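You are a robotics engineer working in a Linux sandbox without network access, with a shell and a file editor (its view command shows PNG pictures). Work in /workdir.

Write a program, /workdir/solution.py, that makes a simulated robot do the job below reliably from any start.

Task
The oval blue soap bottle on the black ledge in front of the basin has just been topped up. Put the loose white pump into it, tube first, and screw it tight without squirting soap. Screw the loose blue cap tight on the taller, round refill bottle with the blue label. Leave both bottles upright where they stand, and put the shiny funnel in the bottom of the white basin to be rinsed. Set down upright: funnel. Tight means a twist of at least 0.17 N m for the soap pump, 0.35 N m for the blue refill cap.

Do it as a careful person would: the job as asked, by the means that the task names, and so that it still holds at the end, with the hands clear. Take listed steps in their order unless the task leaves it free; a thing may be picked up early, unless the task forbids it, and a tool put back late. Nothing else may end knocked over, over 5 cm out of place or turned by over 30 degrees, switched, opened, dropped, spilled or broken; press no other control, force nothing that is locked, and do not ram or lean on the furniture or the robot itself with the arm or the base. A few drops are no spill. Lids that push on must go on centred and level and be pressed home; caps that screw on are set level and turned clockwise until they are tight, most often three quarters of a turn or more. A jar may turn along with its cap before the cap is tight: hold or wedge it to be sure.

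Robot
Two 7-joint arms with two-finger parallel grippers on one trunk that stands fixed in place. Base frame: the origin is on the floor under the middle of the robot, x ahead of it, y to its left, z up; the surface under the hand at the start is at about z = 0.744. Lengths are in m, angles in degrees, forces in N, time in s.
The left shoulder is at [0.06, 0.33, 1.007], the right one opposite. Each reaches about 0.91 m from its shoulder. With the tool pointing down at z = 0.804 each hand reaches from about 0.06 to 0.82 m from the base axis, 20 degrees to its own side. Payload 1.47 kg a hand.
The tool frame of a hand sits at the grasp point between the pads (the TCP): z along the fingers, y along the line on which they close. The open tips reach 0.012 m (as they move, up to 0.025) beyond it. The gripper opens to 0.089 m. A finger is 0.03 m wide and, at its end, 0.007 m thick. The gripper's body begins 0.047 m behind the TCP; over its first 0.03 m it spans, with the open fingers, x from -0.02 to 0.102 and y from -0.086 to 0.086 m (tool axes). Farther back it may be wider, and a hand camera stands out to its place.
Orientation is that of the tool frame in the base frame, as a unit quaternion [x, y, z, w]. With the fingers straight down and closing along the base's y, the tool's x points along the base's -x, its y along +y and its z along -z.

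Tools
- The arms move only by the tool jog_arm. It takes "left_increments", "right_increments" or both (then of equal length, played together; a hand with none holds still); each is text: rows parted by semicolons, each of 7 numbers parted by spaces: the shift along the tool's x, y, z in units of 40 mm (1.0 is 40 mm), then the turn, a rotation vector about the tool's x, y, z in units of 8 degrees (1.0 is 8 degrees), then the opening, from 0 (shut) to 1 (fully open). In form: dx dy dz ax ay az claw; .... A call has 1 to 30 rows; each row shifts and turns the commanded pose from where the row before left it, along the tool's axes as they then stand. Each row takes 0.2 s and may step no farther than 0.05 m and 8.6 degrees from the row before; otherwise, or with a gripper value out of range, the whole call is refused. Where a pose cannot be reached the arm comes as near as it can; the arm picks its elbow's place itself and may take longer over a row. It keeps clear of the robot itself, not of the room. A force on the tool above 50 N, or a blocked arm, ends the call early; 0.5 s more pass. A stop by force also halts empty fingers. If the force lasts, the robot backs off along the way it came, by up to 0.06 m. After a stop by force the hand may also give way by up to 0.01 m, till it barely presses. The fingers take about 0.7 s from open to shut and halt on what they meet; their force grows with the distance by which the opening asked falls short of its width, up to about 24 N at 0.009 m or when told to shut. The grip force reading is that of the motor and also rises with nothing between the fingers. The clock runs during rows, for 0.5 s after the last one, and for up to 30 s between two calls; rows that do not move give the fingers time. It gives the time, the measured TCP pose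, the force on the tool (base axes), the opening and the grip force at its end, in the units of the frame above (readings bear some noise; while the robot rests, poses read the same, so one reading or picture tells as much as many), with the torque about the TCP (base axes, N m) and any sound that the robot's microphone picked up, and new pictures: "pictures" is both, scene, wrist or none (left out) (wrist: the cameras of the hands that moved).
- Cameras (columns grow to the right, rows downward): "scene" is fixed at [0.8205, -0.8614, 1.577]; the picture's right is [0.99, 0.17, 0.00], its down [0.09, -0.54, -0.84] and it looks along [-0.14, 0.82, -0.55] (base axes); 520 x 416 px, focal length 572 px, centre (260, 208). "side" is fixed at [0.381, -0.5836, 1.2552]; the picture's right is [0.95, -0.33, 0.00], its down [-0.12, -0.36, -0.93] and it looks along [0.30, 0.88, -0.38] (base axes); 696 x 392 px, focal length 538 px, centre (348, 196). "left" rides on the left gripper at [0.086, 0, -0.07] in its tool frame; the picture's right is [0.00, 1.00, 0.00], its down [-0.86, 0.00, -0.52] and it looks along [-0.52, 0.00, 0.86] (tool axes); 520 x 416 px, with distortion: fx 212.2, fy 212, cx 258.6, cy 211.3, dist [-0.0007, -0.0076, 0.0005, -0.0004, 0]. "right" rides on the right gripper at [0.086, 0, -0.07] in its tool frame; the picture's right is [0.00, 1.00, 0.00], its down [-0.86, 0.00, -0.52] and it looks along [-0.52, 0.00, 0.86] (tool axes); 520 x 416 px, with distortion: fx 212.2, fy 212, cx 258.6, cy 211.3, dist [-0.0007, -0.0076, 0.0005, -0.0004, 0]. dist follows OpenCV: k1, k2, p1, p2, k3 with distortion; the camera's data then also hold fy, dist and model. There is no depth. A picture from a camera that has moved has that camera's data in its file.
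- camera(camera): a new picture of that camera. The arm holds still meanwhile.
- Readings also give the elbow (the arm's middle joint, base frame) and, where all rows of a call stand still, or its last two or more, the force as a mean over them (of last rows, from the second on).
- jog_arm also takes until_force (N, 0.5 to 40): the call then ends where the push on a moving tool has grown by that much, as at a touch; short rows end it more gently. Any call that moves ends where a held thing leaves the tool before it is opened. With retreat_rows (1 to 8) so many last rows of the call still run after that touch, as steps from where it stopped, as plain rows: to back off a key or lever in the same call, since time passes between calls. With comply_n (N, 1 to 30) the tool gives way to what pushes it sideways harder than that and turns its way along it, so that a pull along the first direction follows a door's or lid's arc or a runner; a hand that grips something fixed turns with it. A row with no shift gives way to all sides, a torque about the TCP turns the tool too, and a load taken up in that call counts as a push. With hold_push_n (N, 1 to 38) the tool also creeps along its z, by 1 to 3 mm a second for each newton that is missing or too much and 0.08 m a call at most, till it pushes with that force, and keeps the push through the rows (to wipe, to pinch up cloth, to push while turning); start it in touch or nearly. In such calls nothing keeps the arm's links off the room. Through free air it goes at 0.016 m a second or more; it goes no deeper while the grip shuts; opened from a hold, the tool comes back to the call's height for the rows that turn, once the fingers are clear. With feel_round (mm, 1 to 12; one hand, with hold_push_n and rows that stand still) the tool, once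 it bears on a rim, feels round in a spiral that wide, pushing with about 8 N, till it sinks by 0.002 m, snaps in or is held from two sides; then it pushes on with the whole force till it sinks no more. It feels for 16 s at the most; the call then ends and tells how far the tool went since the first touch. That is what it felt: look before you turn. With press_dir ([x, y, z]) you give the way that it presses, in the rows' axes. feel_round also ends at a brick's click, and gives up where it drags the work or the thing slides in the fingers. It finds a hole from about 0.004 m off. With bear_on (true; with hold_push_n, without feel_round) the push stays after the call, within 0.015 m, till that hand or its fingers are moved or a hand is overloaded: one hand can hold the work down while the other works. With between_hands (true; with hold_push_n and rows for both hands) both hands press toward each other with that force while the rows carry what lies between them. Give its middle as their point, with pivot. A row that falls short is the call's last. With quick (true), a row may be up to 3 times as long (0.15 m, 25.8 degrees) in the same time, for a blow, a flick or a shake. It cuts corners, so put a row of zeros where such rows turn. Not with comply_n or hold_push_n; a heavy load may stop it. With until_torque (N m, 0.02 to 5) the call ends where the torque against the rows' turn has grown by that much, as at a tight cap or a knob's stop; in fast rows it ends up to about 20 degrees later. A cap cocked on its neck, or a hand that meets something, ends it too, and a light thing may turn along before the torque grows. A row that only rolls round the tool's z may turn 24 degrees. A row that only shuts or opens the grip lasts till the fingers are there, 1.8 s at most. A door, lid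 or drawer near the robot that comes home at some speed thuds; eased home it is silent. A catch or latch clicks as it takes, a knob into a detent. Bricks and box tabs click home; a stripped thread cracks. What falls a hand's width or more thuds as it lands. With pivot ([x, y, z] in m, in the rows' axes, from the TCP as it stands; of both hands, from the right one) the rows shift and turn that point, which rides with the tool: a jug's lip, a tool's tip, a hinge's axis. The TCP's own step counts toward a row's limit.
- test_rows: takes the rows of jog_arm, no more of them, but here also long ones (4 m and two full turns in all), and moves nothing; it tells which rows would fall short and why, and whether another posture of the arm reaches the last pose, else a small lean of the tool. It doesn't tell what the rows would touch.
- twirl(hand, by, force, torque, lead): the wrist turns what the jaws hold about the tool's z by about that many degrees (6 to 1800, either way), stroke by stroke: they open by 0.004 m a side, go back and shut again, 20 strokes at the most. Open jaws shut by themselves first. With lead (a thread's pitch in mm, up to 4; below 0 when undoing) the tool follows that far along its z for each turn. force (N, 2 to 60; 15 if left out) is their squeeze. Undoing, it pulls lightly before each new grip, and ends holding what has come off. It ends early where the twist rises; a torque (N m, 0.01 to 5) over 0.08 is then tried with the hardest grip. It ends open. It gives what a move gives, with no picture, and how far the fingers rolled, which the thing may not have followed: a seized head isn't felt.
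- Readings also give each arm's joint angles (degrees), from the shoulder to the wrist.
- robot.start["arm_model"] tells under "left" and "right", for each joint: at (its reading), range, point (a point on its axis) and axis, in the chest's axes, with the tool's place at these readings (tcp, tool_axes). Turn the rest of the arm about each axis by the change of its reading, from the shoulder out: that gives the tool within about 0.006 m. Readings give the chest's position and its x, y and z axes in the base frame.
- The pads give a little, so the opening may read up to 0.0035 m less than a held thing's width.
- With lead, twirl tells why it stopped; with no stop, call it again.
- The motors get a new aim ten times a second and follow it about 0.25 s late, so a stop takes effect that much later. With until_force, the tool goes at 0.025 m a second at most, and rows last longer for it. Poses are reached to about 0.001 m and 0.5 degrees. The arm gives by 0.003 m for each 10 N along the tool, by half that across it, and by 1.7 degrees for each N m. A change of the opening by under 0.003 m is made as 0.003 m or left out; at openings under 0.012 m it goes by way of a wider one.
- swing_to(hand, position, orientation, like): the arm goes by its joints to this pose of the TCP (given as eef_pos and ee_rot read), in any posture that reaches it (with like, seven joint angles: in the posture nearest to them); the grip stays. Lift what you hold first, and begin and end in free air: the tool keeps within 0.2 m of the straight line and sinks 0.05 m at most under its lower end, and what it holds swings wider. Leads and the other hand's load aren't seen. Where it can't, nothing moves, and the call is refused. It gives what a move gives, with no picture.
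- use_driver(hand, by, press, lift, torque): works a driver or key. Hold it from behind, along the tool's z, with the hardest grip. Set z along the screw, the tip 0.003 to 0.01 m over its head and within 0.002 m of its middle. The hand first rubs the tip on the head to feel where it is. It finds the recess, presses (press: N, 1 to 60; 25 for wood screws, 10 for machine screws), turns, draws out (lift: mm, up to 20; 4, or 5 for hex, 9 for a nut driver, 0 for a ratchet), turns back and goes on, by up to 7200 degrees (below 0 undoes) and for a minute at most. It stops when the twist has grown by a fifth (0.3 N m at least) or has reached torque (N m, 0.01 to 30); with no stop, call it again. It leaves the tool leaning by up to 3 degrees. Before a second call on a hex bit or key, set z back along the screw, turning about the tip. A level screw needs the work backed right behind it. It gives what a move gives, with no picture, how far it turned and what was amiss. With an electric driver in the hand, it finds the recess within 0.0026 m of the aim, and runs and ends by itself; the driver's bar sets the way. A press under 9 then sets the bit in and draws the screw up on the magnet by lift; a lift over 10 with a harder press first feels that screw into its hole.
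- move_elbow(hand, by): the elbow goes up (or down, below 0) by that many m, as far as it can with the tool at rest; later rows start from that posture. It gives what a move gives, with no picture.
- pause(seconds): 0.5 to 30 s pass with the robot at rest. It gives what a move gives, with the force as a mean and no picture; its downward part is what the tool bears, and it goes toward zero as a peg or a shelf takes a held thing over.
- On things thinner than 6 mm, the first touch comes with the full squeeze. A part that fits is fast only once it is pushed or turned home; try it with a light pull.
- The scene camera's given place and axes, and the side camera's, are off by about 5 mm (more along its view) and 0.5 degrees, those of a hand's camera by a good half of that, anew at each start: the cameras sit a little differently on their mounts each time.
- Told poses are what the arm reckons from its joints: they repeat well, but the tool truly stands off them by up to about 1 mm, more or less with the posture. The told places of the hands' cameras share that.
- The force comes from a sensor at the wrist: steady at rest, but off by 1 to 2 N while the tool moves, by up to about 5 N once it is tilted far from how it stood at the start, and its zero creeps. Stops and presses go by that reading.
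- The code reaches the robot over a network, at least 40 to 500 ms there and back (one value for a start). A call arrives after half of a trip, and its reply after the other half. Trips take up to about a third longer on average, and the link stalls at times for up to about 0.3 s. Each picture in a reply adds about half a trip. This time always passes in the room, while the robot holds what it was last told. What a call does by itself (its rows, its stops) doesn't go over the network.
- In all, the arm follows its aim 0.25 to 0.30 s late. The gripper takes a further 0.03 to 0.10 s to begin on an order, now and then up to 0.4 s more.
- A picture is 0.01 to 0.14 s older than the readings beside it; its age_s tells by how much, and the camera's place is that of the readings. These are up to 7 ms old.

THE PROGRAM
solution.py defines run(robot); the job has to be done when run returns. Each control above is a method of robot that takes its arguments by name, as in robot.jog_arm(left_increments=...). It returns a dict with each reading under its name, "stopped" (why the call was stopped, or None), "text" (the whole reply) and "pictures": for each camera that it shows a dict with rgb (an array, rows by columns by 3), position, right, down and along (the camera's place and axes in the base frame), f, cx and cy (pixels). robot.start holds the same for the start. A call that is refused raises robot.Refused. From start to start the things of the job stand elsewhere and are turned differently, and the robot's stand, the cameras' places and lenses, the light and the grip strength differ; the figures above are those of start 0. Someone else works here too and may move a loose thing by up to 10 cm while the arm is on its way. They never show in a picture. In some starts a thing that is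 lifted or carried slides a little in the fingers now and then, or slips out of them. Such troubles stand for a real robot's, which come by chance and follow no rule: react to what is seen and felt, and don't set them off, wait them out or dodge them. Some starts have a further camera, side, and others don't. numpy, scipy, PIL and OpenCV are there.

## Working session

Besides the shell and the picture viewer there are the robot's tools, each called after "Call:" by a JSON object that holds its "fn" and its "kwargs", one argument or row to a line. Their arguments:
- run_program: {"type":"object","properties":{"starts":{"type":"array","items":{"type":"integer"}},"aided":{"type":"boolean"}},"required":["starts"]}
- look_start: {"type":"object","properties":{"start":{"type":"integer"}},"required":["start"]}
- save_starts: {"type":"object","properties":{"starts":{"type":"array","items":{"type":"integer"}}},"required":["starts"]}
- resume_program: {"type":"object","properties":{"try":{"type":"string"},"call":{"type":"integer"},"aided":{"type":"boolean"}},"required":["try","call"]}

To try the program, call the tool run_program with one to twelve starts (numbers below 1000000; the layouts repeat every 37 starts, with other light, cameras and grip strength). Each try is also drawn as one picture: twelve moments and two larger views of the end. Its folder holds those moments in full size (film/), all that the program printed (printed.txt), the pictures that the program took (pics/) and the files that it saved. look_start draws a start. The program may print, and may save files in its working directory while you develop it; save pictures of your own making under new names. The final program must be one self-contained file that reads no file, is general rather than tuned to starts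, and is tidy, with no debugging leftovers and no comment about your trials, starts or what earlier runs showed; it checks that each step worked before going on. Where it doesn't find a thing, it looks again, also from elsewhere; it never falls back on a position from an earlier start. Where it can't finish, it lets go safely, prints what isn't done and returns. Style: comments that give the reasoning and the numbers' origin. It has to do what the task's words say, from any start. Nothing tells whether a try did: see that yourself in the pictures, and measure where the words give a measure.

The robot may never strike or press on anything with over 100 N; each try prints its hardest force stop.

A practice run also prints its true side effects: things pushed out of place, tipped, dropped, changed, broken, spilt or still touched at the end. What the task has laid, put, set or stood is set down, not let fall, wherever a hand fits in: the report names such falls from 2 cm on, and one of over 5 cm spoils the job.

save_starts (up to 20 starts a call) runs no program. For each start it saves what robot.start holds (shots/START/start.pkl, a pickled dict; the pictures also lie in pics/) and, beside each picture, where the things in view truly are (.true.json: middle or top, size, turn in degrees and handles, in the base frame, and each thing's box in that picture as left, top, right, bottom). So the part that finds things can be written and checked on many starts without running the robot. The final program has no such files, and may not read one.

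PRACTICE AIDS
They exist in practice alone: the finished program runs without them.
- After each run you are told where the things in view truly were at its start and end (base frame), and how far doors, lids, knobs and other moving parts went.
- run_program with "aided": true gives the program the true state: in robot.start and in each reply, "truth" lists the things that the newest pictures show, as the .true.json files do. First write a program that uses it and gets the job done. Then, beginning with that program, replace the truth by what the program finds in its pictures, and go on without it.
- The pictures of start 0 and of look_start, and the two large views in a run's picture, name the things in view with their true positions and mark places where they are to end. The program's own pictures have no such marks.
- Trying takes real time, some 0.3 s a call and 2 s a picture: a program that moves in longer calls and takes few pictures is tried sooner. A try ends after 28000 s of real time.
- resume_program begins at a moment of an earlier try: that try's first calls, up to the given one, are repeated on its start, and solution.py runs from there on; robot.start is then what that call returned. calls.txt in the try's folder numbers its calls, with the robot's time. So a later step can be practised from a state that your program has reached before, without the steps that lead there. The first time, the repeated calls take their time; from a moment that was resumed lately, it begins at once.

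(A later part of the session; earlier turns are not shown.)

```bash
cd /workdir && cat dev/parts/50_steps.py
```

```text
MOUTH_Z = {"soap": 0.866, "refill": 0.916}
SEAT_Z = {"pump": 0.8645, "cap": 0.9055}
TIGHT = {"pump": 0.17, "cap": 0.35}
PITCH = 0.003
GRIP_Z = {"pump": -0.006, "cap": 0.002, "funnel": 0.052}
FACINGS = range(-180, 180, 15)
RISE = {"pump": 0.06, "cap": 0.03}
TUBE_TIP = np.array([-0.006, 0, -0.1095])


def face_basin(rig, hand):
    options = []
    for facing in range(-45, 46, 15):
        for lean in (80, 65, 50):
            R = tool_axes(facing, lean)
            options.append((abs(facing) * 1e-4, [rig.room @ pose([0, 0, BASIN_Z] - 0.23 * R @ unit([-0.086, 0, 0.07]), R)]))
    rig.go(hand, options, 0.05)
    return rig.picture(hand)


def overview(rig, hand, y):
    options = [(abs(facing) * 1e-4 + 0.1 * up, [rig.room @ pose([-0.36, y, 1.02 + up], tool_axes(facing, 40))])
               for facing in (0, -20, 20, -40, 40) for up in (0, 0.05)]
    rig.go(hand, options)
    return rig.picture(hand)


def park(rig):
    for hand in sorted(OTHER, key=lambda hand: -rig.clearance(hand, REST[hand][None], rig.carried(hand))[0]):
        rig.swing(hand, REST[hand])


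def survey(rig):
    views = []
    park(rig)
    for hand, y in (("left", 0.06), ("right", -0.13)):
        calibrate(rig, hand, face_basin(rig, hand))
        views.append(overview(rig, hand, y))
        if hand == "left":
            rig.swing(hand, REST[hand])
    for name in ("soap", "refill", "pump", "cap", "funnel"):
        if not seek(rig, name, views):
            search(rig, "right", name)


def search(rig, hand, name):
    for y in (0.05, -0.12) if hand == "left" else (-0.12, 0.02, -0.3):
        if seek(rig, name, [overview(rig, hand, y)]):
            return
    raise Unfinished("the %s is nowhere to be seen" % name)


def collar_grips(P):
    """Ways to pinch the lying pump's collar: (penalty, tool pose)."""
    x = unit(P[:3, 2] * [1, 1, 0])
    grips = []
    for roll in (0, 10, -10, 15, -15, 20, -20, 25, -25):
        for lean in (0, -5, 5, -10, 10):
            R = turn(x, roll) @ tool_axes(azimuth(x), lean)
            corners = np.array([(a, b, 0) for a in (-0.015, 0.015) for b in (-0.025, 0.025)]) @ R.T
            centre = P[:3, 3] + 0.005 * x
            depth = min(0.011, (centre[2] + corners[:, 2].min() - LEDGE_Z - 0.0007) / -R[2, 2])
            if depth > 0.003:
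                grips.append((1.2 * (0.011 - depth), pose(centre + (depth - tip_reach(0.032)) * R[:, 2], R)))
    return grips


def side_grip(foot, facing, lean, width):
    """A pinch on something round and upright, with the fingers' lowest corner level with `foot`."""
    R = tool_axes(facing, lean)
    return pose(foot + 0.015 * (lean - 45) / 45 * heading(facing) + R @ [0.015, 0, -tip_reach(width)], R)


def round_grips(rig, hand, name, goals, use, ignore=()):
    """Ways to pinch a round thing, as a function of its pose; each lean is rated by the room it leaves at the goals."""
    def grips(foot, lean):
        return [side_grip(foot + GRIP_Z[name] * UP, facing, lean, WIDTH[name]) for facing in FACINGS]

    room = {lean: rig.choose(hand, [(0, use(G)) for goal in goals for G in grips(goal, lean)],
                             hand_balls(WIDTH[name] + 0.012), ignore)[0] for lean in (0, 20, 35, 50, 60, 70)}
    print("room", str({k: round(v * 1000) for k, v in room.items() if v > 0}))
    return lambda T: [(0.02 - room[lean] + lean * 1e-4, G) for lean in room if room[lean] > 0.006 for G in grips(T[:3, 3], lean)]


def take(rig, hand, name, grips, opening, lift):
    for attempt in range(5):
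        if name not in rig.things:
            search(rig, hand, name)
        planned = rig.things[name]
        options = [(penalty, [before, G, before, shifted(before, (lift - 0.03) * UP)]) for penalty, G in grips(planned)
                   for before in (backed(G, 0.06), shifted(backed(G, 0.03), 0.05 * UP))]
        before, G = rig.go(hand, options, opening, [name])[:2]
        print("lean", round(math.degrees(math.acos(-G[2, 2]))))
        for approach in (pose(0.3 * before[:3, 3] + 0.7 * G[:3, 3], G[:3, :3]), G):
            if not seek(rig, name, [rig.picture(hand)], near=True):
                break
            change = rig.things[name] @ np.linalg.inv(planned)
            if np.abs(change @ G - G)[:3].max(0) @ [0.03, 0.03, 0, 1] > 0.012:
                break
            if rig.jog(hand, [change @ approach], step=0.005, until_force=5):
                break
        else:
            if abs(rig.grip(hand, 0) - WIDTH[name]) < 0.003:
                rig.held[hand] = (name, np.linalg.inv(rig.tool(hand)) @ rig.things[name])
                rig.taken_from = rig.things[name]
                check_held(rig, hand)
                rig.lift(hand, lift)
                check_held(rig, hand)
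                return
        rig.grip(hand, opening)
        rig.move(hand, [before])
    raise Unfinished("the %s could not be gripped" % name)


def upright(rig, hand, centre, facing=None):
    """The tool pose at which the held thing stands upright with its origin at `centre`."""
    T, R = rig.tool(hand), rig.held[hand][1][:3, :3]
    level = Rotation.align_vectors([UP], [T[:3, :3] @ R[:, 2]])[0].as_matrix() @ T[:3, :3]
    if facing is not None:
        level = turn(UP, facing - 90 - azimuth(level[:, 1])) @ level
    return pose(centre - level @ rig.held[hand][1][:3, 3], level)


def release(rig, hand, opening, back):
    if rig.held[hand]:
        rig.things[rig.held[hand][0]] = rig.holding(hand)
    rig.held[hand] = None
    rig.grip(hand, opening)
    if back:
        rig.move(hand, [backed(rig.tool(hand), back)])


def axis_of(rig, bottle, z):
    return np.r_[rig.things[bottle][:2, 3], z]


def insert_pump(rig):
    hand = "right"
    take(rig, hand, "pump", collar_grips, 0.037, 0.14)
    above = MOUTH_Z["soap"] + 0.125
    options = [(abs(facing - 10) * 1e-4, [upright(rig, hand, axis_of(rig, "soap", z), facing) for z in (above, SEAT_Z["pump"])])
               for facing in range(-10, 70, 10)]
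    rig.go(hand, options, ignore=["soap"])
    for attempt in range(5):
        view = check_held(rig, hand)
        if not seek(rig, "soap", [view], near=True):
            raise Unfinished("the soap bottle is not under the pump")
        T = upright(rig, hand, axis_of(rig, "soap", above - 0.008))
        T = shifted(T, (axis_of(rig, "soap", 0) - place(T @ rig.held[hand][1], TUBE_TIP)) * [1, 1, 0])
        if np.linalg.norm(T[:3, 3] - rig.tool(hand)[:3, 3]) < 0.002:
            break
        rig.settle(hand, T)
    rig.move(hand, [shifted(T, -0.025 * UP)], step=0.005)
    for z in (0.055, 0.018):
        seek(rig, "soap", [check_held(rig, hand)], near=True)
        rig.settle(hand, upright(rig, hand, axis_of(rig, "soap", MOUTH_Z["soap"] + z)))
    seek(rig, "soap", [check_held(rig, hand)], near=True)
    rig.settle(hand, upright(rig, hand, axis_of(rig, "soap", MOUTH_Z["soap"] + 0.014)))
    rig.jog(hand, [shifted(rig.tool(hand), -0.022 * UP)], step=0.0015, until_force=3)
    release(rig, hand, 0.045, 0.06)


def hold(rig, bottle, top):
    hand = "right"
    for attempt in range(4):
        planned = rig.things[bottle]
        if bottle == "soap":
            square = (azimuth(planned[:3, 1]) + 90) % 180 - 90
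            ways = [(square + skew, z, lean) for skew in (0, 5, -5) for z in (0.783, 0.792) for lean in (90, 83)]
            penalties = [abs(facing - square) * 8e-4 + (z - 0.783) * 0.3 + (90 - lean) * 5e-4 for facing, z, lean in ways]
        else:
            ways = [(facing, z, lean) for facing in range(0, 100, 15) for z in (0.83,) for lean in (90, 83)]
            penalties = [abs(facing - 60) * 1e-4 + (90 - lean) * 5e-4 for facing, z, lean in ways]
        grips = [backed(pose(axis_of(rig, bottle, z), tool_axes(facing, lean)), 0.005) for facing, z, lean in ways]
        before, G = rig.go(hand, [(penalty, [backed(G, 0.06), G]) for penalty, G in zip(penalties, grips)], OPEN, [bottle, top])
        if not seek(rig, bottle, [rig.picture(hand)], near=True):
            search(rig, hand, bottle)
            continue
        change = rig.things[bottle] @ np.linalg.inv(planned)
        if np.abs(change @ G - G)[:3].max(0) @ [0.03, 0.03, 0, 1] > 0.012:
            continue
        rig.settle(hand, change @ before)
        if not rig.jog(hand, [change @ G], step=0.005, until_force=5) and abs(rig.grip(hand, 0) - WIDTH[bottle]) < 0.005:
            seek(rig, bottle, [rig.picture(hand)], near=True)
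            return
        release(rig, hand, OPEN, 0.06)
    raise Unfinished("the %s bottle could not be held" % bottle)


def seat(rig, hand, top, bottle):
    """Lowers the held top over the neck."""
    for attempt in range(4):
        rig.settle(hand, upright(rig, hand, axis_of(rig, bottle, SEAT_Z[top] + 0.014)))
        rig.picture("right")
        rig.jog(hand, [shifted(rig.tool(hand), -0.018 * UP)], step=0.0015, until_force=3)
        if rig.holding(hand)[2, 3] > SEAT_Z[top] + 0.003:
            rig.jog(hand, [], rest=2, hold_push_n=8, feel_round=4, press_dir=list(-rig.tool(hand)[2, :3]))
        rig.picture("right")
        if rig.holding(hand)[2, 3] < SEAT_Z[top] + 0.003:
            return
        rig.move(hand, [shifted(rig.tool(hand), 0.004 * UP)])
    raise Unfinished("the %s does not go over the neck" % top)


def free_turn(rig, hand, centre, sense, opening, ignore):
    """How many degrees the hand can turn about the upright through `centre`."""
    Q, T, carried = rig.joints(hand)[None], rig.tool(hand), hand_balls(opening)
    for degrees in range(0, 300, 10):
        Q, margin = rig.rate(hand, Q, [about(centre, sense * (degrees + 10)) @ T], carried, ignore)
        if margin[0] < LEAST_GAP - 0.001:
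            return degrees
    return 300


def stroke(rig, hand, top, centre, limit, zero):
    """Turns the gripped top clockwise by up to `limit` degrees; gives the degrees turned and the twist it bears."""
    start, turned, twists = rig.tool(hand), 0, []
    while turned < limit - 2:
        snug = len(twists) > 0 and (len(twists) < 3 or max(twists[-3:]) > 0.08)
        if not snug:
            twists = []
        marks = np.arange(turned, min(limit, turned + (3 if snug else 120)), 5)[1:]
        poses = [shifted(about(centre, -a) @ start, -PITCH * a / 360 * UP) for a in [*marks, min(limit, turned + (3 if snug else 120))]]
        before = azimuth(rig.tool(hand)[:3, 1])
        stopped = rig.jog(hand, poses, rest=2, **({} if snug else {"until_torque": 0.12}))
        turned += (before - azimuth(rig.tool(hand)[:3, 1]) + 90) % 360 - 90
        twist = rig.twist(hand) - zero
        if snug or stopped or twist > 0.1:
            twists.append(twist)
        if len(twists) > 1 and min(twists[-2:]) > 1.35 * TIGHT[top] or len(twists) > 18:
            break
    return turned, np.median(twists[-3:]) if twists else 0.0


def strokes(G, centre, degrees, rise):
    return [shifted(G, rise * UP), G] + [about(centre, -a) @ G for a in np.linspace(0, degrees, 1 + math.ceil(degrees / 20))[1:]]


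def regrip(rig, hand, top, bottle):
    """Takes the top that sits on the bottle from above, in a posture that leaves room to turn it."""
    P = rig.things[top]
    if top == "pump":
        ways = [(azimuth(P[:3, 0]) + a, 0) for a in (0, 180)]
    else:
        ways = [(facing, lean) for facing in range(-180, 180, 20) for lean in (0, 20, 35)]
    options = [((180 - degrees) * 5e-5 + lean * 1e-4,
                strokes(side_grip(P[:3, 3] + GRIP_Z[top] * UP, facing, lean, WIDTH[top]), P[:3, 3], degrees, RISE[top]))
               for facing, lean in ways for degrees in (180, 100, 60)]
    G = rig.go(hand, options, WIDTH[top] + 0.01, [top, bottle])[1]
    check_seated(rig, top, bottle, [rig.picture(hand), rig.picture(OTHER[hand])])
    rig.settle(hand, shifted(G, rig.things[top][:3, 3] - P[:3, 3]))
    if abs(rig.grip(hand, 0) - WIDTH[top]) > 0.003:
        raise Unfinished("the %s is not between the fingers" % top)
    rig.held[hand] = (top, np.linalg.inv(rig.tool(hand)) @ rig.things[top])


def screw(rig, hand, top, bottle):
    total, opening = 0, WIDTH[top] + 0.01
    for attempt in range(14):
        if not rig.held[hand]:
            regrip(rig, hand, top, bottle)
        if total == 0 and rig.holding(hand)[2, 3] > SEAT_Z[top] + 0.003:
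            seat(rig, hand, top, bottle)
        centre = rig.holding(hand)[:3, 3]
        turned, twist = stroke(rig, hand, top, centre, free_turn(rig, hand, centre, -1, opening, [top, bottle]), 0.0)
        total += turned
        print("stroke", turned, total, twist)
        release(rig, hand, opening, 0)
        rig.move(hand, [shifted(rig.tool(hand), RISE[top] * UP)])
        if twist > 1.15 * TIGHT[top]:
            return
    raise Unfinished("the %s does not get tight" % top)


def sits_on(rig, top, bottle):
    return top in rig.things and np.linalg.norm(rig.things[top][:3, 3] - axis_of(rig, bottle, SEAT_Z[top])) < 0.02


def close_soap(rig):
    if not sits_on(rig, "pump", "soap"):
        insert_pump(rig)
    hold(rig, "soap", "pump")
    screw(rig, "left", "pump", "soap")
    release(rig, "right", OPEN, 0.07)


def close_refill(rig):
    hold(rig, "refill", "cap")
    hand, ignore = "left", ["cap", "refill"]
    centre = axis_of(rig, "refill", SEAT_Z["cap"])
    if not sits_on(rig, "cap", "refill"):
        take(rig, hand, "cap", round_grips(rig, hand, "cap", [centre], lambda G: strokes(G, centre, 60, 0.04), ignore), 0.045, 0.04)
        rig.go(hand, [((180 - degrees) * 5e-5, strokes(upright(rig, hand, centre, facing), centre, degrees, 0.04))
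                      for facing in FACINGS for degrees in (180, 100, 60)], ignore=ignore)
        seek(rig, "refill", [check_held(rig, hand), rig.picture("right")], near=True)
    screw(rig, hand, "cap", "refill")
    release(rig, "right", OPEN, 0.07)


def rinse_funnel(rig):
    hand = "left"
    spots = [place(rig.room, [x, y, BASIN_Z]) for x in (-0.03, 0.01) for y in (0.073, -0.073)]
    take(rig, hand, "funnel", round_grips(rig, hand, "funnel", spots, lambda G: [shifted(G, 0.1 * UP), G, backed(G, 0.05)]), 0.024, 0.15)
    options = [(0, [shifted(G, 0.1 * UP), shifted(G, 0.004 * UP)]) for spot in spots for facing in FACINGS for G in [upright(rig, hand, spot, facing)]]
    G = rig.go(hand, options)[1]
    check_held(rig, hand)
    rig.move(hand, [shifted(G, 0.012 * UP)], step=0.015)
    rig.jog(hand, [shifted(G, -0.015 * UP)], step=0.0015, until_force=2.5)
    rig.picture(hand)
    release(rig, hand, 0.04, 0.06)
    rig.picture(hand)
    rig.lift(hand, 0.06)
    rig.picture(hand)


def let_go(rig):
    for hand in OTHER:
        if rig.held[hand]:
            name, grip = rig.held[hand]
            rig.things[name] = rig.holding(hand)
            if not any(sits_on(rig, name, bottle) for top, bottle in (("pump", "soap"), ("cap", "refill")) if top == name):
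                G = rig.taken_from @ np.linalg.inv(grip)
                rig.go(hand, [(0, [shifted(backed(G, 0.03), 0.04 * UP)])])
                rig.jog(hand, [shifted(G, 0.004 * UP), shifted(G, -0.004 * UP)], step=0.003, until_force=3)
        if rig.claw[hand] == 0:
            release(rig, hand, min(OPEN, max(0.03, rig.opening(hand) + 0.015)), 0.06)
```

```bash
cd /workdir && for f in dev/devtail.py dev/stubs.py dev/run_aided.py dev/exp.sh dev/data.py dev/vis.py dev/logs.py dev/short.sh dev/events.sh dev/rep.py; do echo "## $f"; cat $f; done; ls runs | tail -8; ls runs/025_start9
```

```text
## dev/devtail.py


# ---- dev helpers
import pickle, time
np.set_printoptions(precision=4, suppress=True, linewidth=200)
LOG = []
import builtins
_LOGF = open("log.txt", "w")
def print(*a):
    builtins.print(*a, file=_LOGF); _LOGF.flush()
    if str(a[0]).startswith(("!!", "Not done")): builtins.print(" ".join(map(str, a))[:150])
TRUE = {}
def note_truth(r):
    for t in r.get("truth") or []: TRUE[t["name"]] = t
_call = Rig.call
def call(self, control, **a):
    s = _call(self, control, **a); r = self.reading; note_truth(r)
    h = a.get("hand") or ("left" if "left_increments" in a else "right")
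    extra = {k: v for k, v in a.items() if k not in ("hand", "left_increments", "right_increments", "position", "orientation", "like", "pictures")}
    self.n = getattr(self, "n", 0) + 1
    print("#%d %.1f %s %s" % (self.n, r["t"], control, h), extra or "", r[h + "_eef_pos"], "q", [round(v) for v in r[h + "_joint angles"]],
          "dq %.0f" % np.abs(np.array(a["like"]) - r[h + "_joint angles"]).max() if "like" in a else "",
          "F", r[h + "_contact_force"], "M", r[h + "_wrist_torque"], "w", r[h + "_gripper_width"], r[h + "_grip_force"], s or "",
          [l for l in r["text"].split("\n") if not l.startswith(("t:", "left_", "right_", "chest", "left joints", "right joints", "stopped in", "stops so"))] or "")
    return s
Rig.call = call
def snap(self, cam, tag=""):
    r = self.robot.camera(camera=cam); note_truth(r); self.n = getattr(self, "n", 0) + 1
    LOG.append(dict(n=self.n, tag=tag, cam=cam, pic=r["pictures"][cam], read={k: v for k, v in self.reading.items() if k not in ("pictures", "truth")}, truth=r.get("truth"),
                    things=dict(self.things), room=self.room, held=dict(self.held)))
    print("#%d snap" % self.n, cam, tag)
    return r["pictures"][cam]
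Rig.picture = snap
def save_log(): pickle.dump(LOG, open("log.pkl", "wb"))
def true_world(B):
    B = np.array(B) * [1, 1, 0]; th = {}
    for k, n in dict(soap='blue soap bottle', refill='soap refill bottle', funnel='funnel').items():
        if n in TRUE: th[k] = pose([*TRUE[n]['centre'][:2], LEDGE_Z], turn(UP, TRUE[n]['yaw']))
    th['cap'] = pose(B + [-0.266, 0.07, LEDGE_Z])
    u = heading(71.3); x = unit(heading(161.3) - 0.25 * UP)
    th['pump'] = pose(B + [-0.228, -0.055, 0.7585] - 0.0475 * u, np.column_stack([x, np.cross(-u, x), -u]))
    return pose(B), th
def say_truth(*names):
    for n in names: print("   TRUE", {k: v for k, v in TRUE.get(n, {}).items() if k in ("name", "centre", "yaw", "tilt", "foot_top_z", "now", "axis")})
def true_pump(guess):
    a = -unit(TRUE['soap pump head']['axis']); c = np.array(TRUE['soap pump']['centre']) + 0.0475 * a
    x = np.array(TRUE['soap pump head']['centre']) - c; x = unit(x - a * (x @ a))
    if guess is not None: x = guess[:3, 0]; x = unit(x - a * (x @ a))
    return pose(c, np.column_stack([x, np.cross(a, x), a]))
def true_soap():
    t = TRUE['blue soap bottle']; return pose([*t['centre'][:2], LEDGE_Z], turn(UP, t['yaw']))
def dev_pick(r):
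    r.swing('left',REST['left'])
    P=r.things['pump'];lean=30;h='right'
    R=tool_axes(161.3,-lean)
    p=place(P,[0.028,0,0.037]); p[2]=LEDGE_Z+0.0015+0.0245*math.cos(math.radians(lean))+0.013*math.sin(math.radians(lean))
    p-=R[:,2]*[1,1,0]*0.018
    G=pose(p,R); inhand=np.linalg.inv(G)@P
    r.go(h,[(0,[shifted(G,-0.08*R[:,2]),G,shifted(G,[-0.02,0,0.2])])],0.024,['pump','soap'])
    r.jog(h,[G],step=0.015); r.grip(h,0); r.held[h]=('pump',inhand)
    r.jog(h,[shifted(G,[0.003,-0.003,0.005]),shifted(G,[0.008,-0.015,0.03]),shifted(G,[-0.02,0,0.2])],step=0.015); r.picture(h,'lifted')
## dev/stubs.py


# ---- truth stand-ins for sight
NAMES=dict(soap='blue soap bottle',refill='soap refill bottle',funnel='funnel',cap='blue refill cap',pump='soap pump')
NOISE=dict(cap=0.0)
def true_pose(rig,name):
    t=TRUE[NAMES[name]]
    if name=='pump':
        g=rig.things.get('pump')
        for h in OTHER:
            if rig.held[h] and rig.held[h][0]=='pump': g=rig.holding(h)
        P=true_pump(None)
        if g is not None and g[:3,0]@P[:3,0]>0.9: P=true_pump(g)
        return P
    hh=dict(soap=.061,refill=.086,funnel=.039,cap=.009)[name]; c=np.array(t['centre'])-hh*UP
    if abs(c[2]-LEDGE_Z)<0.002: c[2]=LEDGE_Z
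    R=turn(UP,t['yaw']) if name in('soap','funnel') else np.eye(3)
    if name=='funnel': c=c-R@[0.0065,0,0]*FUNNEL_OFF; R=np.eye(3)
    return pose(c,R)
FUNNEL_OFF=1
def calibrate(rig,hand,view): pass
def seek(rig,name,views,near=False):
    if NAMES[name] not in TRUE: return False
    T=true_pose(rig,name)
    if name in rig.things and np.abs(T-rig.things[name])[:3,3].max()>0.003: print('!! MOVED',name,(T-rig.things[name])[:3,3],TRUE[NAMES[name]])
    rig.things[name]=T; return True
def check_held(rig,hand):
    v=rig.picture(hand); name=rig.held[hand][0]; T=true_pose(rig,name)
    if name!='pump': T=pose(T[:3,3],rig.holding(hand)[:3,:3])
    if name=='cap': T=shifted(T,NOISE['cap']*heading(rig.random.uniform(0,360)))
    new=np.linalg.inv(rig.tool(hand))@T; print('   held moved',(new-rig.held[hand][1])[:3,3],TRUE[NAMES[name]].get('tilt')); rig.held[hand]=(name,new); return v
def check_seated(rig,top,bottle,views):
    rig.things[top]=true_pose(rig,top); rig.things[bottle]=true_pose(rig,bottle)
## dev/run_aided.py

def run(robot):
    rig = Rig(robot); note_truth(robot.start)
    t0=time.process_time()
    try:
        if 'basin' not in TRUE: rig.picture('scene')
        rig.room = pose(np.array(TRUE['basin']['top']) * [1, 1, 0])
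        survey(rig)
        for step in (close_soap, close_refill, rinse_funnel):
            for attempt in range(3):
                print("== step", step.__name__, time.process_time()-t0)
                try:
                    step(rig); break
                except Unfinished as e:
                    print("!! UNFINISHED", e); rig.picture('left'); rig.picture('right'); rig.picture('scene'); say_truth(*NAMES.values())
                    let_go(rig)
    except Unfinished as e:
        print("!! GAVE UP", e)
    finally:
        print('cpu',time.process_time()-t0)
        save_log()
## dev/exp.sh
#!/bin/bash
cd /workdir; cat dev/parts/[0-8]*.py dev/devtail.py $STUBS - > solution.py
## dev/data.py
exec(open('/workdir/dev/vis.py').read())
NAMES=dict(soap='blue soap bottle',refill='soap refill bottle',funnel='funnel',cap='blue refill cap',pump='soap pump')
def calib(e,rs=(8,4,2,1,1),rot=.3):
    h=e['cam']; T=tool_of(e,h); w=e['read'][h+'_gripper_width']; v=View(e['pic']); b,o=finger_shape(w)
    v=v.without([place(T,p) for p in o]); v.cover=np.where(v.cover<9,0,9).astype(np.float32)
    Tf,ed=fit([(p,DARK) for p in b],T,[2.5,2.5,4,rot,rot,rot],[v],frame=v.camera,reaches=rs)
    return np.linalg.inv(Tf)@v.camera
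def true_poses(TR,e):
    out={}
    for name,n in NAMES.items():
        if n not in TR: continue
        t=TR[n]
        if name=='pump':
            if 'soap pump head' not in TR: continue
            a=-unit(TR['soap pump head']['axis']); c=np.array(t['centre'])+0.0475*a
            x=np.array(TR['soap pump head']['centre'])-c; x=unit(x-a*(x@a)); out[name]=pose(c,np.column_stack([x,np.cross(a,x),a])); continue
        hh=dict(soap=.061,refill=.086,funnel=.039,cap=.009)[name]; c=np.array(t['centre'])-hh*UP
        if abs(c[2]-LEDGE_Z)<0.002: c[2]=LEDGE_Z
        R=turn(UP,t['yaw']) if name!='cap' else np.eye(3)
        if name=='funnel': c=c-R@[0.0065,0,0]
        out[name]=pose(c,R)
    return out
def load(run):
    L=log(run); TR={}; H=[e for e in L if e['cam']!='scene']; mounts={'left':calib(H[0]),'right':calib(H[2])}
    for e in L:
        for t in e['truth'] or []: TR[t['name']]=t
        e['TR']=dict(TR); e['true']=true_poses(TR,e); e['fresh']=[k for k,n in NAMES.items() if n in [t['name'] for t in e['truth'] or []]]
        e['mount']=mounts.get(e['cam'],np.eye(4)); e['run']=run
    return H
def view_of(e):
    h=e['cam']; T=tool_of(e,h); v=View(e['pic'],T@e['mount']); b,o=finger_shape(e['read'][h+'_gripper_width']); return v.without([place(T,p) for p in b+o])
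def data(run):
    f=f'/tmp/data_{run}.pkl'
    if not os.path.exists(f): pickle.dump(load(run),open(f,'wb'))
    return pickle.load(open(f,'rb'))
def cover_for(e,v,name): return v.without([place(T,p) for n,T in e['true'].items() if n!=name for p,_ in SHAPES[n]])
def labelled(run):
    D=data(run); phase='pickpump'; k=0; last=None
    for i,e in enumerate(D):
        hl,hr=[(e['held'][h] or [None])[0] for h in ('left','right')]; w=e['read']['right_gripper_width']; zr=e['read']['right_eef_pos'][2]; c=e['cam'][0]
        if i<4: lab=['cal','ovl','cal','ovr'][i]
        elif hr=='pump': lab='pump%d'%round(zr*100) if zr>0.87 and tool_of(e,'right')[2,2]>-0.5 else 'pumpheld'; phase='soap'
        elif phase=='pickpump': lab='pickpump'
        else:
            if phase=='soap' and c=='r' and w>0.085 and zr>0.82: phase='refill'
            if phase=='refill' and c=='l' and w>0.085: phase='funnel'
            lab=phase+('pre' if w>0.085 and c=='r' else '_'+c+('H' if hl else ''))
            if phase=='refill' and c=='l': lab+='lo' if e['read']['left_eef_pos'][2]<0.9 else 'hi'
            if phase=='funnel': lab+='B' if np.linalg.norm(e['true']['funnel'][:2,3]-e['room'][:2,3])<0.12 else ''
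        e['lab']=lab; e['i']=i
    return D
class Replay:
    class Refused(Exception): pass
    def __init__(s,run): s.start=pickle.load(open('/workdir/shots/%d/start.pkl'%(int(run.split('start')[1])%37),'rb'))
def rig_at(e,D):
    r=Rig(Replay(e['run'])); r.reading=e['read']; r.room=e['room']; r.mount={'left':D[0]['mount'],'right':D[2]['mount']}; r.things=dict(e['true']); r.held=dict(e['held']); r.picture=lambda c:e['pic']; return r
def look_at(e,D): return look(rig_at(e,D),e['cam'])
## dev/vis.py
import glob,pickle,json,time,sys,os
for f in sorted(glob.glob('/workdir/dev/parts/[0-8]*.py')): exec(compile(open(f).read(),f,'exec'))
sys.path.insert(0,'/workdir/dev'); import cam
np.set_printoptions(precision=2,suppress=True,linewidth=200)
RUNS=sorted(d.split('/')[-1] for d in glob.glob('/workdir/runs/02[345]*') if '023_start16' not in d)
def log(run): return pickle.load(open(f'/workdir/runs/{run}/log.pkl','rb'))
def tool_of(e,h): return pose(e['read'][h+'_eef_pos'],Rotation.from_quat(e['read'][h+'_ee_rot']).as_matrix())
def overlay(pic,view,items,sc=3,g=0.7,box=None,label='',cover=None):
    im=cv2.resize((255*(pic['rgb'][:,:,::-1]/max(100,np.percentile(pic['rgb'],99))).clip(0,1)**g).astype(np.uint8),None,fx=sc,fy=sc,interpolation=cv2.INTER_CUBIC); allp=[]
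    for shape,T in items:
        o=view.outline(shape,T,2.5)
        if not len(o[0]): continue
        e=view.support(o,T[None],1); s=np.isfinite(e); uv=view.project(place(T,o[0]))[0]; allp.append(uv)
        for u,a,b in zip((uv+0.5)*sc-0.5,e[0],s[0]):
            x,y=int(round(u[0])),int(round(u[1]))
            cv2.rectangle(im,(x,y),(x+(sc>2),y+(sc>2)),(255,128,0) if not b else (0,255,0) if a>0.25 else (0,0,255),-1)
    if isinstance(box,int):
        c=np.vstack(allp).mean(0) if allp else np.array([260,208]); c=np.clip(c,box,np.array(pic['rgb'].shape[1::-1])-box); box=[c[0]-box,c[1]-box,c[0]+box,c[1]+box]
    if box is not None: im=im[int(box[1]*sc):int(box[3]*sc),int(box[0]*sc):int(box[2]*sc)].copy()
    cv2.putText(im,label,(3,12),0,0.42,(0,255,255),1); return im
def calpics():
    out=[]
    for r in RUNS:
        L=[e for e in log(r) if e['cam']!='scene']; out+=[(r,L[0]),(r,L[2])]
    return out
## dev/logs.py
import pickle,numpy as np,cv2,sys
sys.path.insert(0,'/workdir/dev')
import cam
def log(run): return pickle.load(open(f'/workdir/runs/{run}/log.pkl','rb'))
def show(run,ns,out='/tmp/m.png',cols=4,sc=0.8,g=0.8,crop=None):
    L={e['n']:e for e in log(run)}; ims=[]
    for n in ns:
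        im=cam.draw(L[n]['pic'],[],sc,g,crop).copy(); cv2.putText(im,'%s #%d %s'%(run,n,L[n]['cam']),(3,12),0,0.4,(0,255,255),1); ims.append(im)
    cv2.imwrite(out,cam.tile(ims,cols))
if __name__=='__main__':
    show(sys.argv[1],list(map(int,sys.argv[2:])))
## dev/short.sh
#!/bin/bash
# compact view of a run's prints
sed -E "s/ q \[[^]]*\]//; s/\{'until_torque': ([0-9.]+)\}/ut\1/; s/\[\"stopped in row.*//; s/the commanded pose now.*//; s/'name': //; s/'centre': //; s/'foot_top_z'/z/; s/jog_arm/jog/; s/blue soap bottle/soap/" "$@" | cut -c1-${W:-190}
## dev/events.sh
#!/bin/bash
for d in "$@"; do f=$d/log.txt; [ -f $f ] || f=$d/printed.txt; echo "-- $d: $(grep -h '^stroke' $f | awk '{printf "%d/%s ", $2, $4}') $(grep -h '^lean' $f | tr '\n' ' ')"; grep -hE '^!!|leant|sound|thud|blocked' $f | cut -c1-230; grep -h 'held moved' $f | tr -d '[]' | awk '{m=sqrt($3*$3+$4*$4+$5*$5); if (m>0.0018) printf "   slid#%d %.1f %.1f %.1f tilt %s;", NR,$3*1000,$4*1000,$5*1000,$6} END {print ""}'; done
## dev/rep.py
def rep(p,a,b,n=1):
    p='/workdir/dev/parts/'+p; s=open(p).read(); assert s.count(a)>=1,a; assert n==0 or s.count(a)==n,(s.count(a),a); open(p,'w').write(s.replace(a,b))
025_start14
025_start15
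025_start17
025_start18
025_start37
025_start38
025_start39
025_start9
calls.txt
film
film.png
log.pkl
log.txt
pics
printed.txt
solution.py
```

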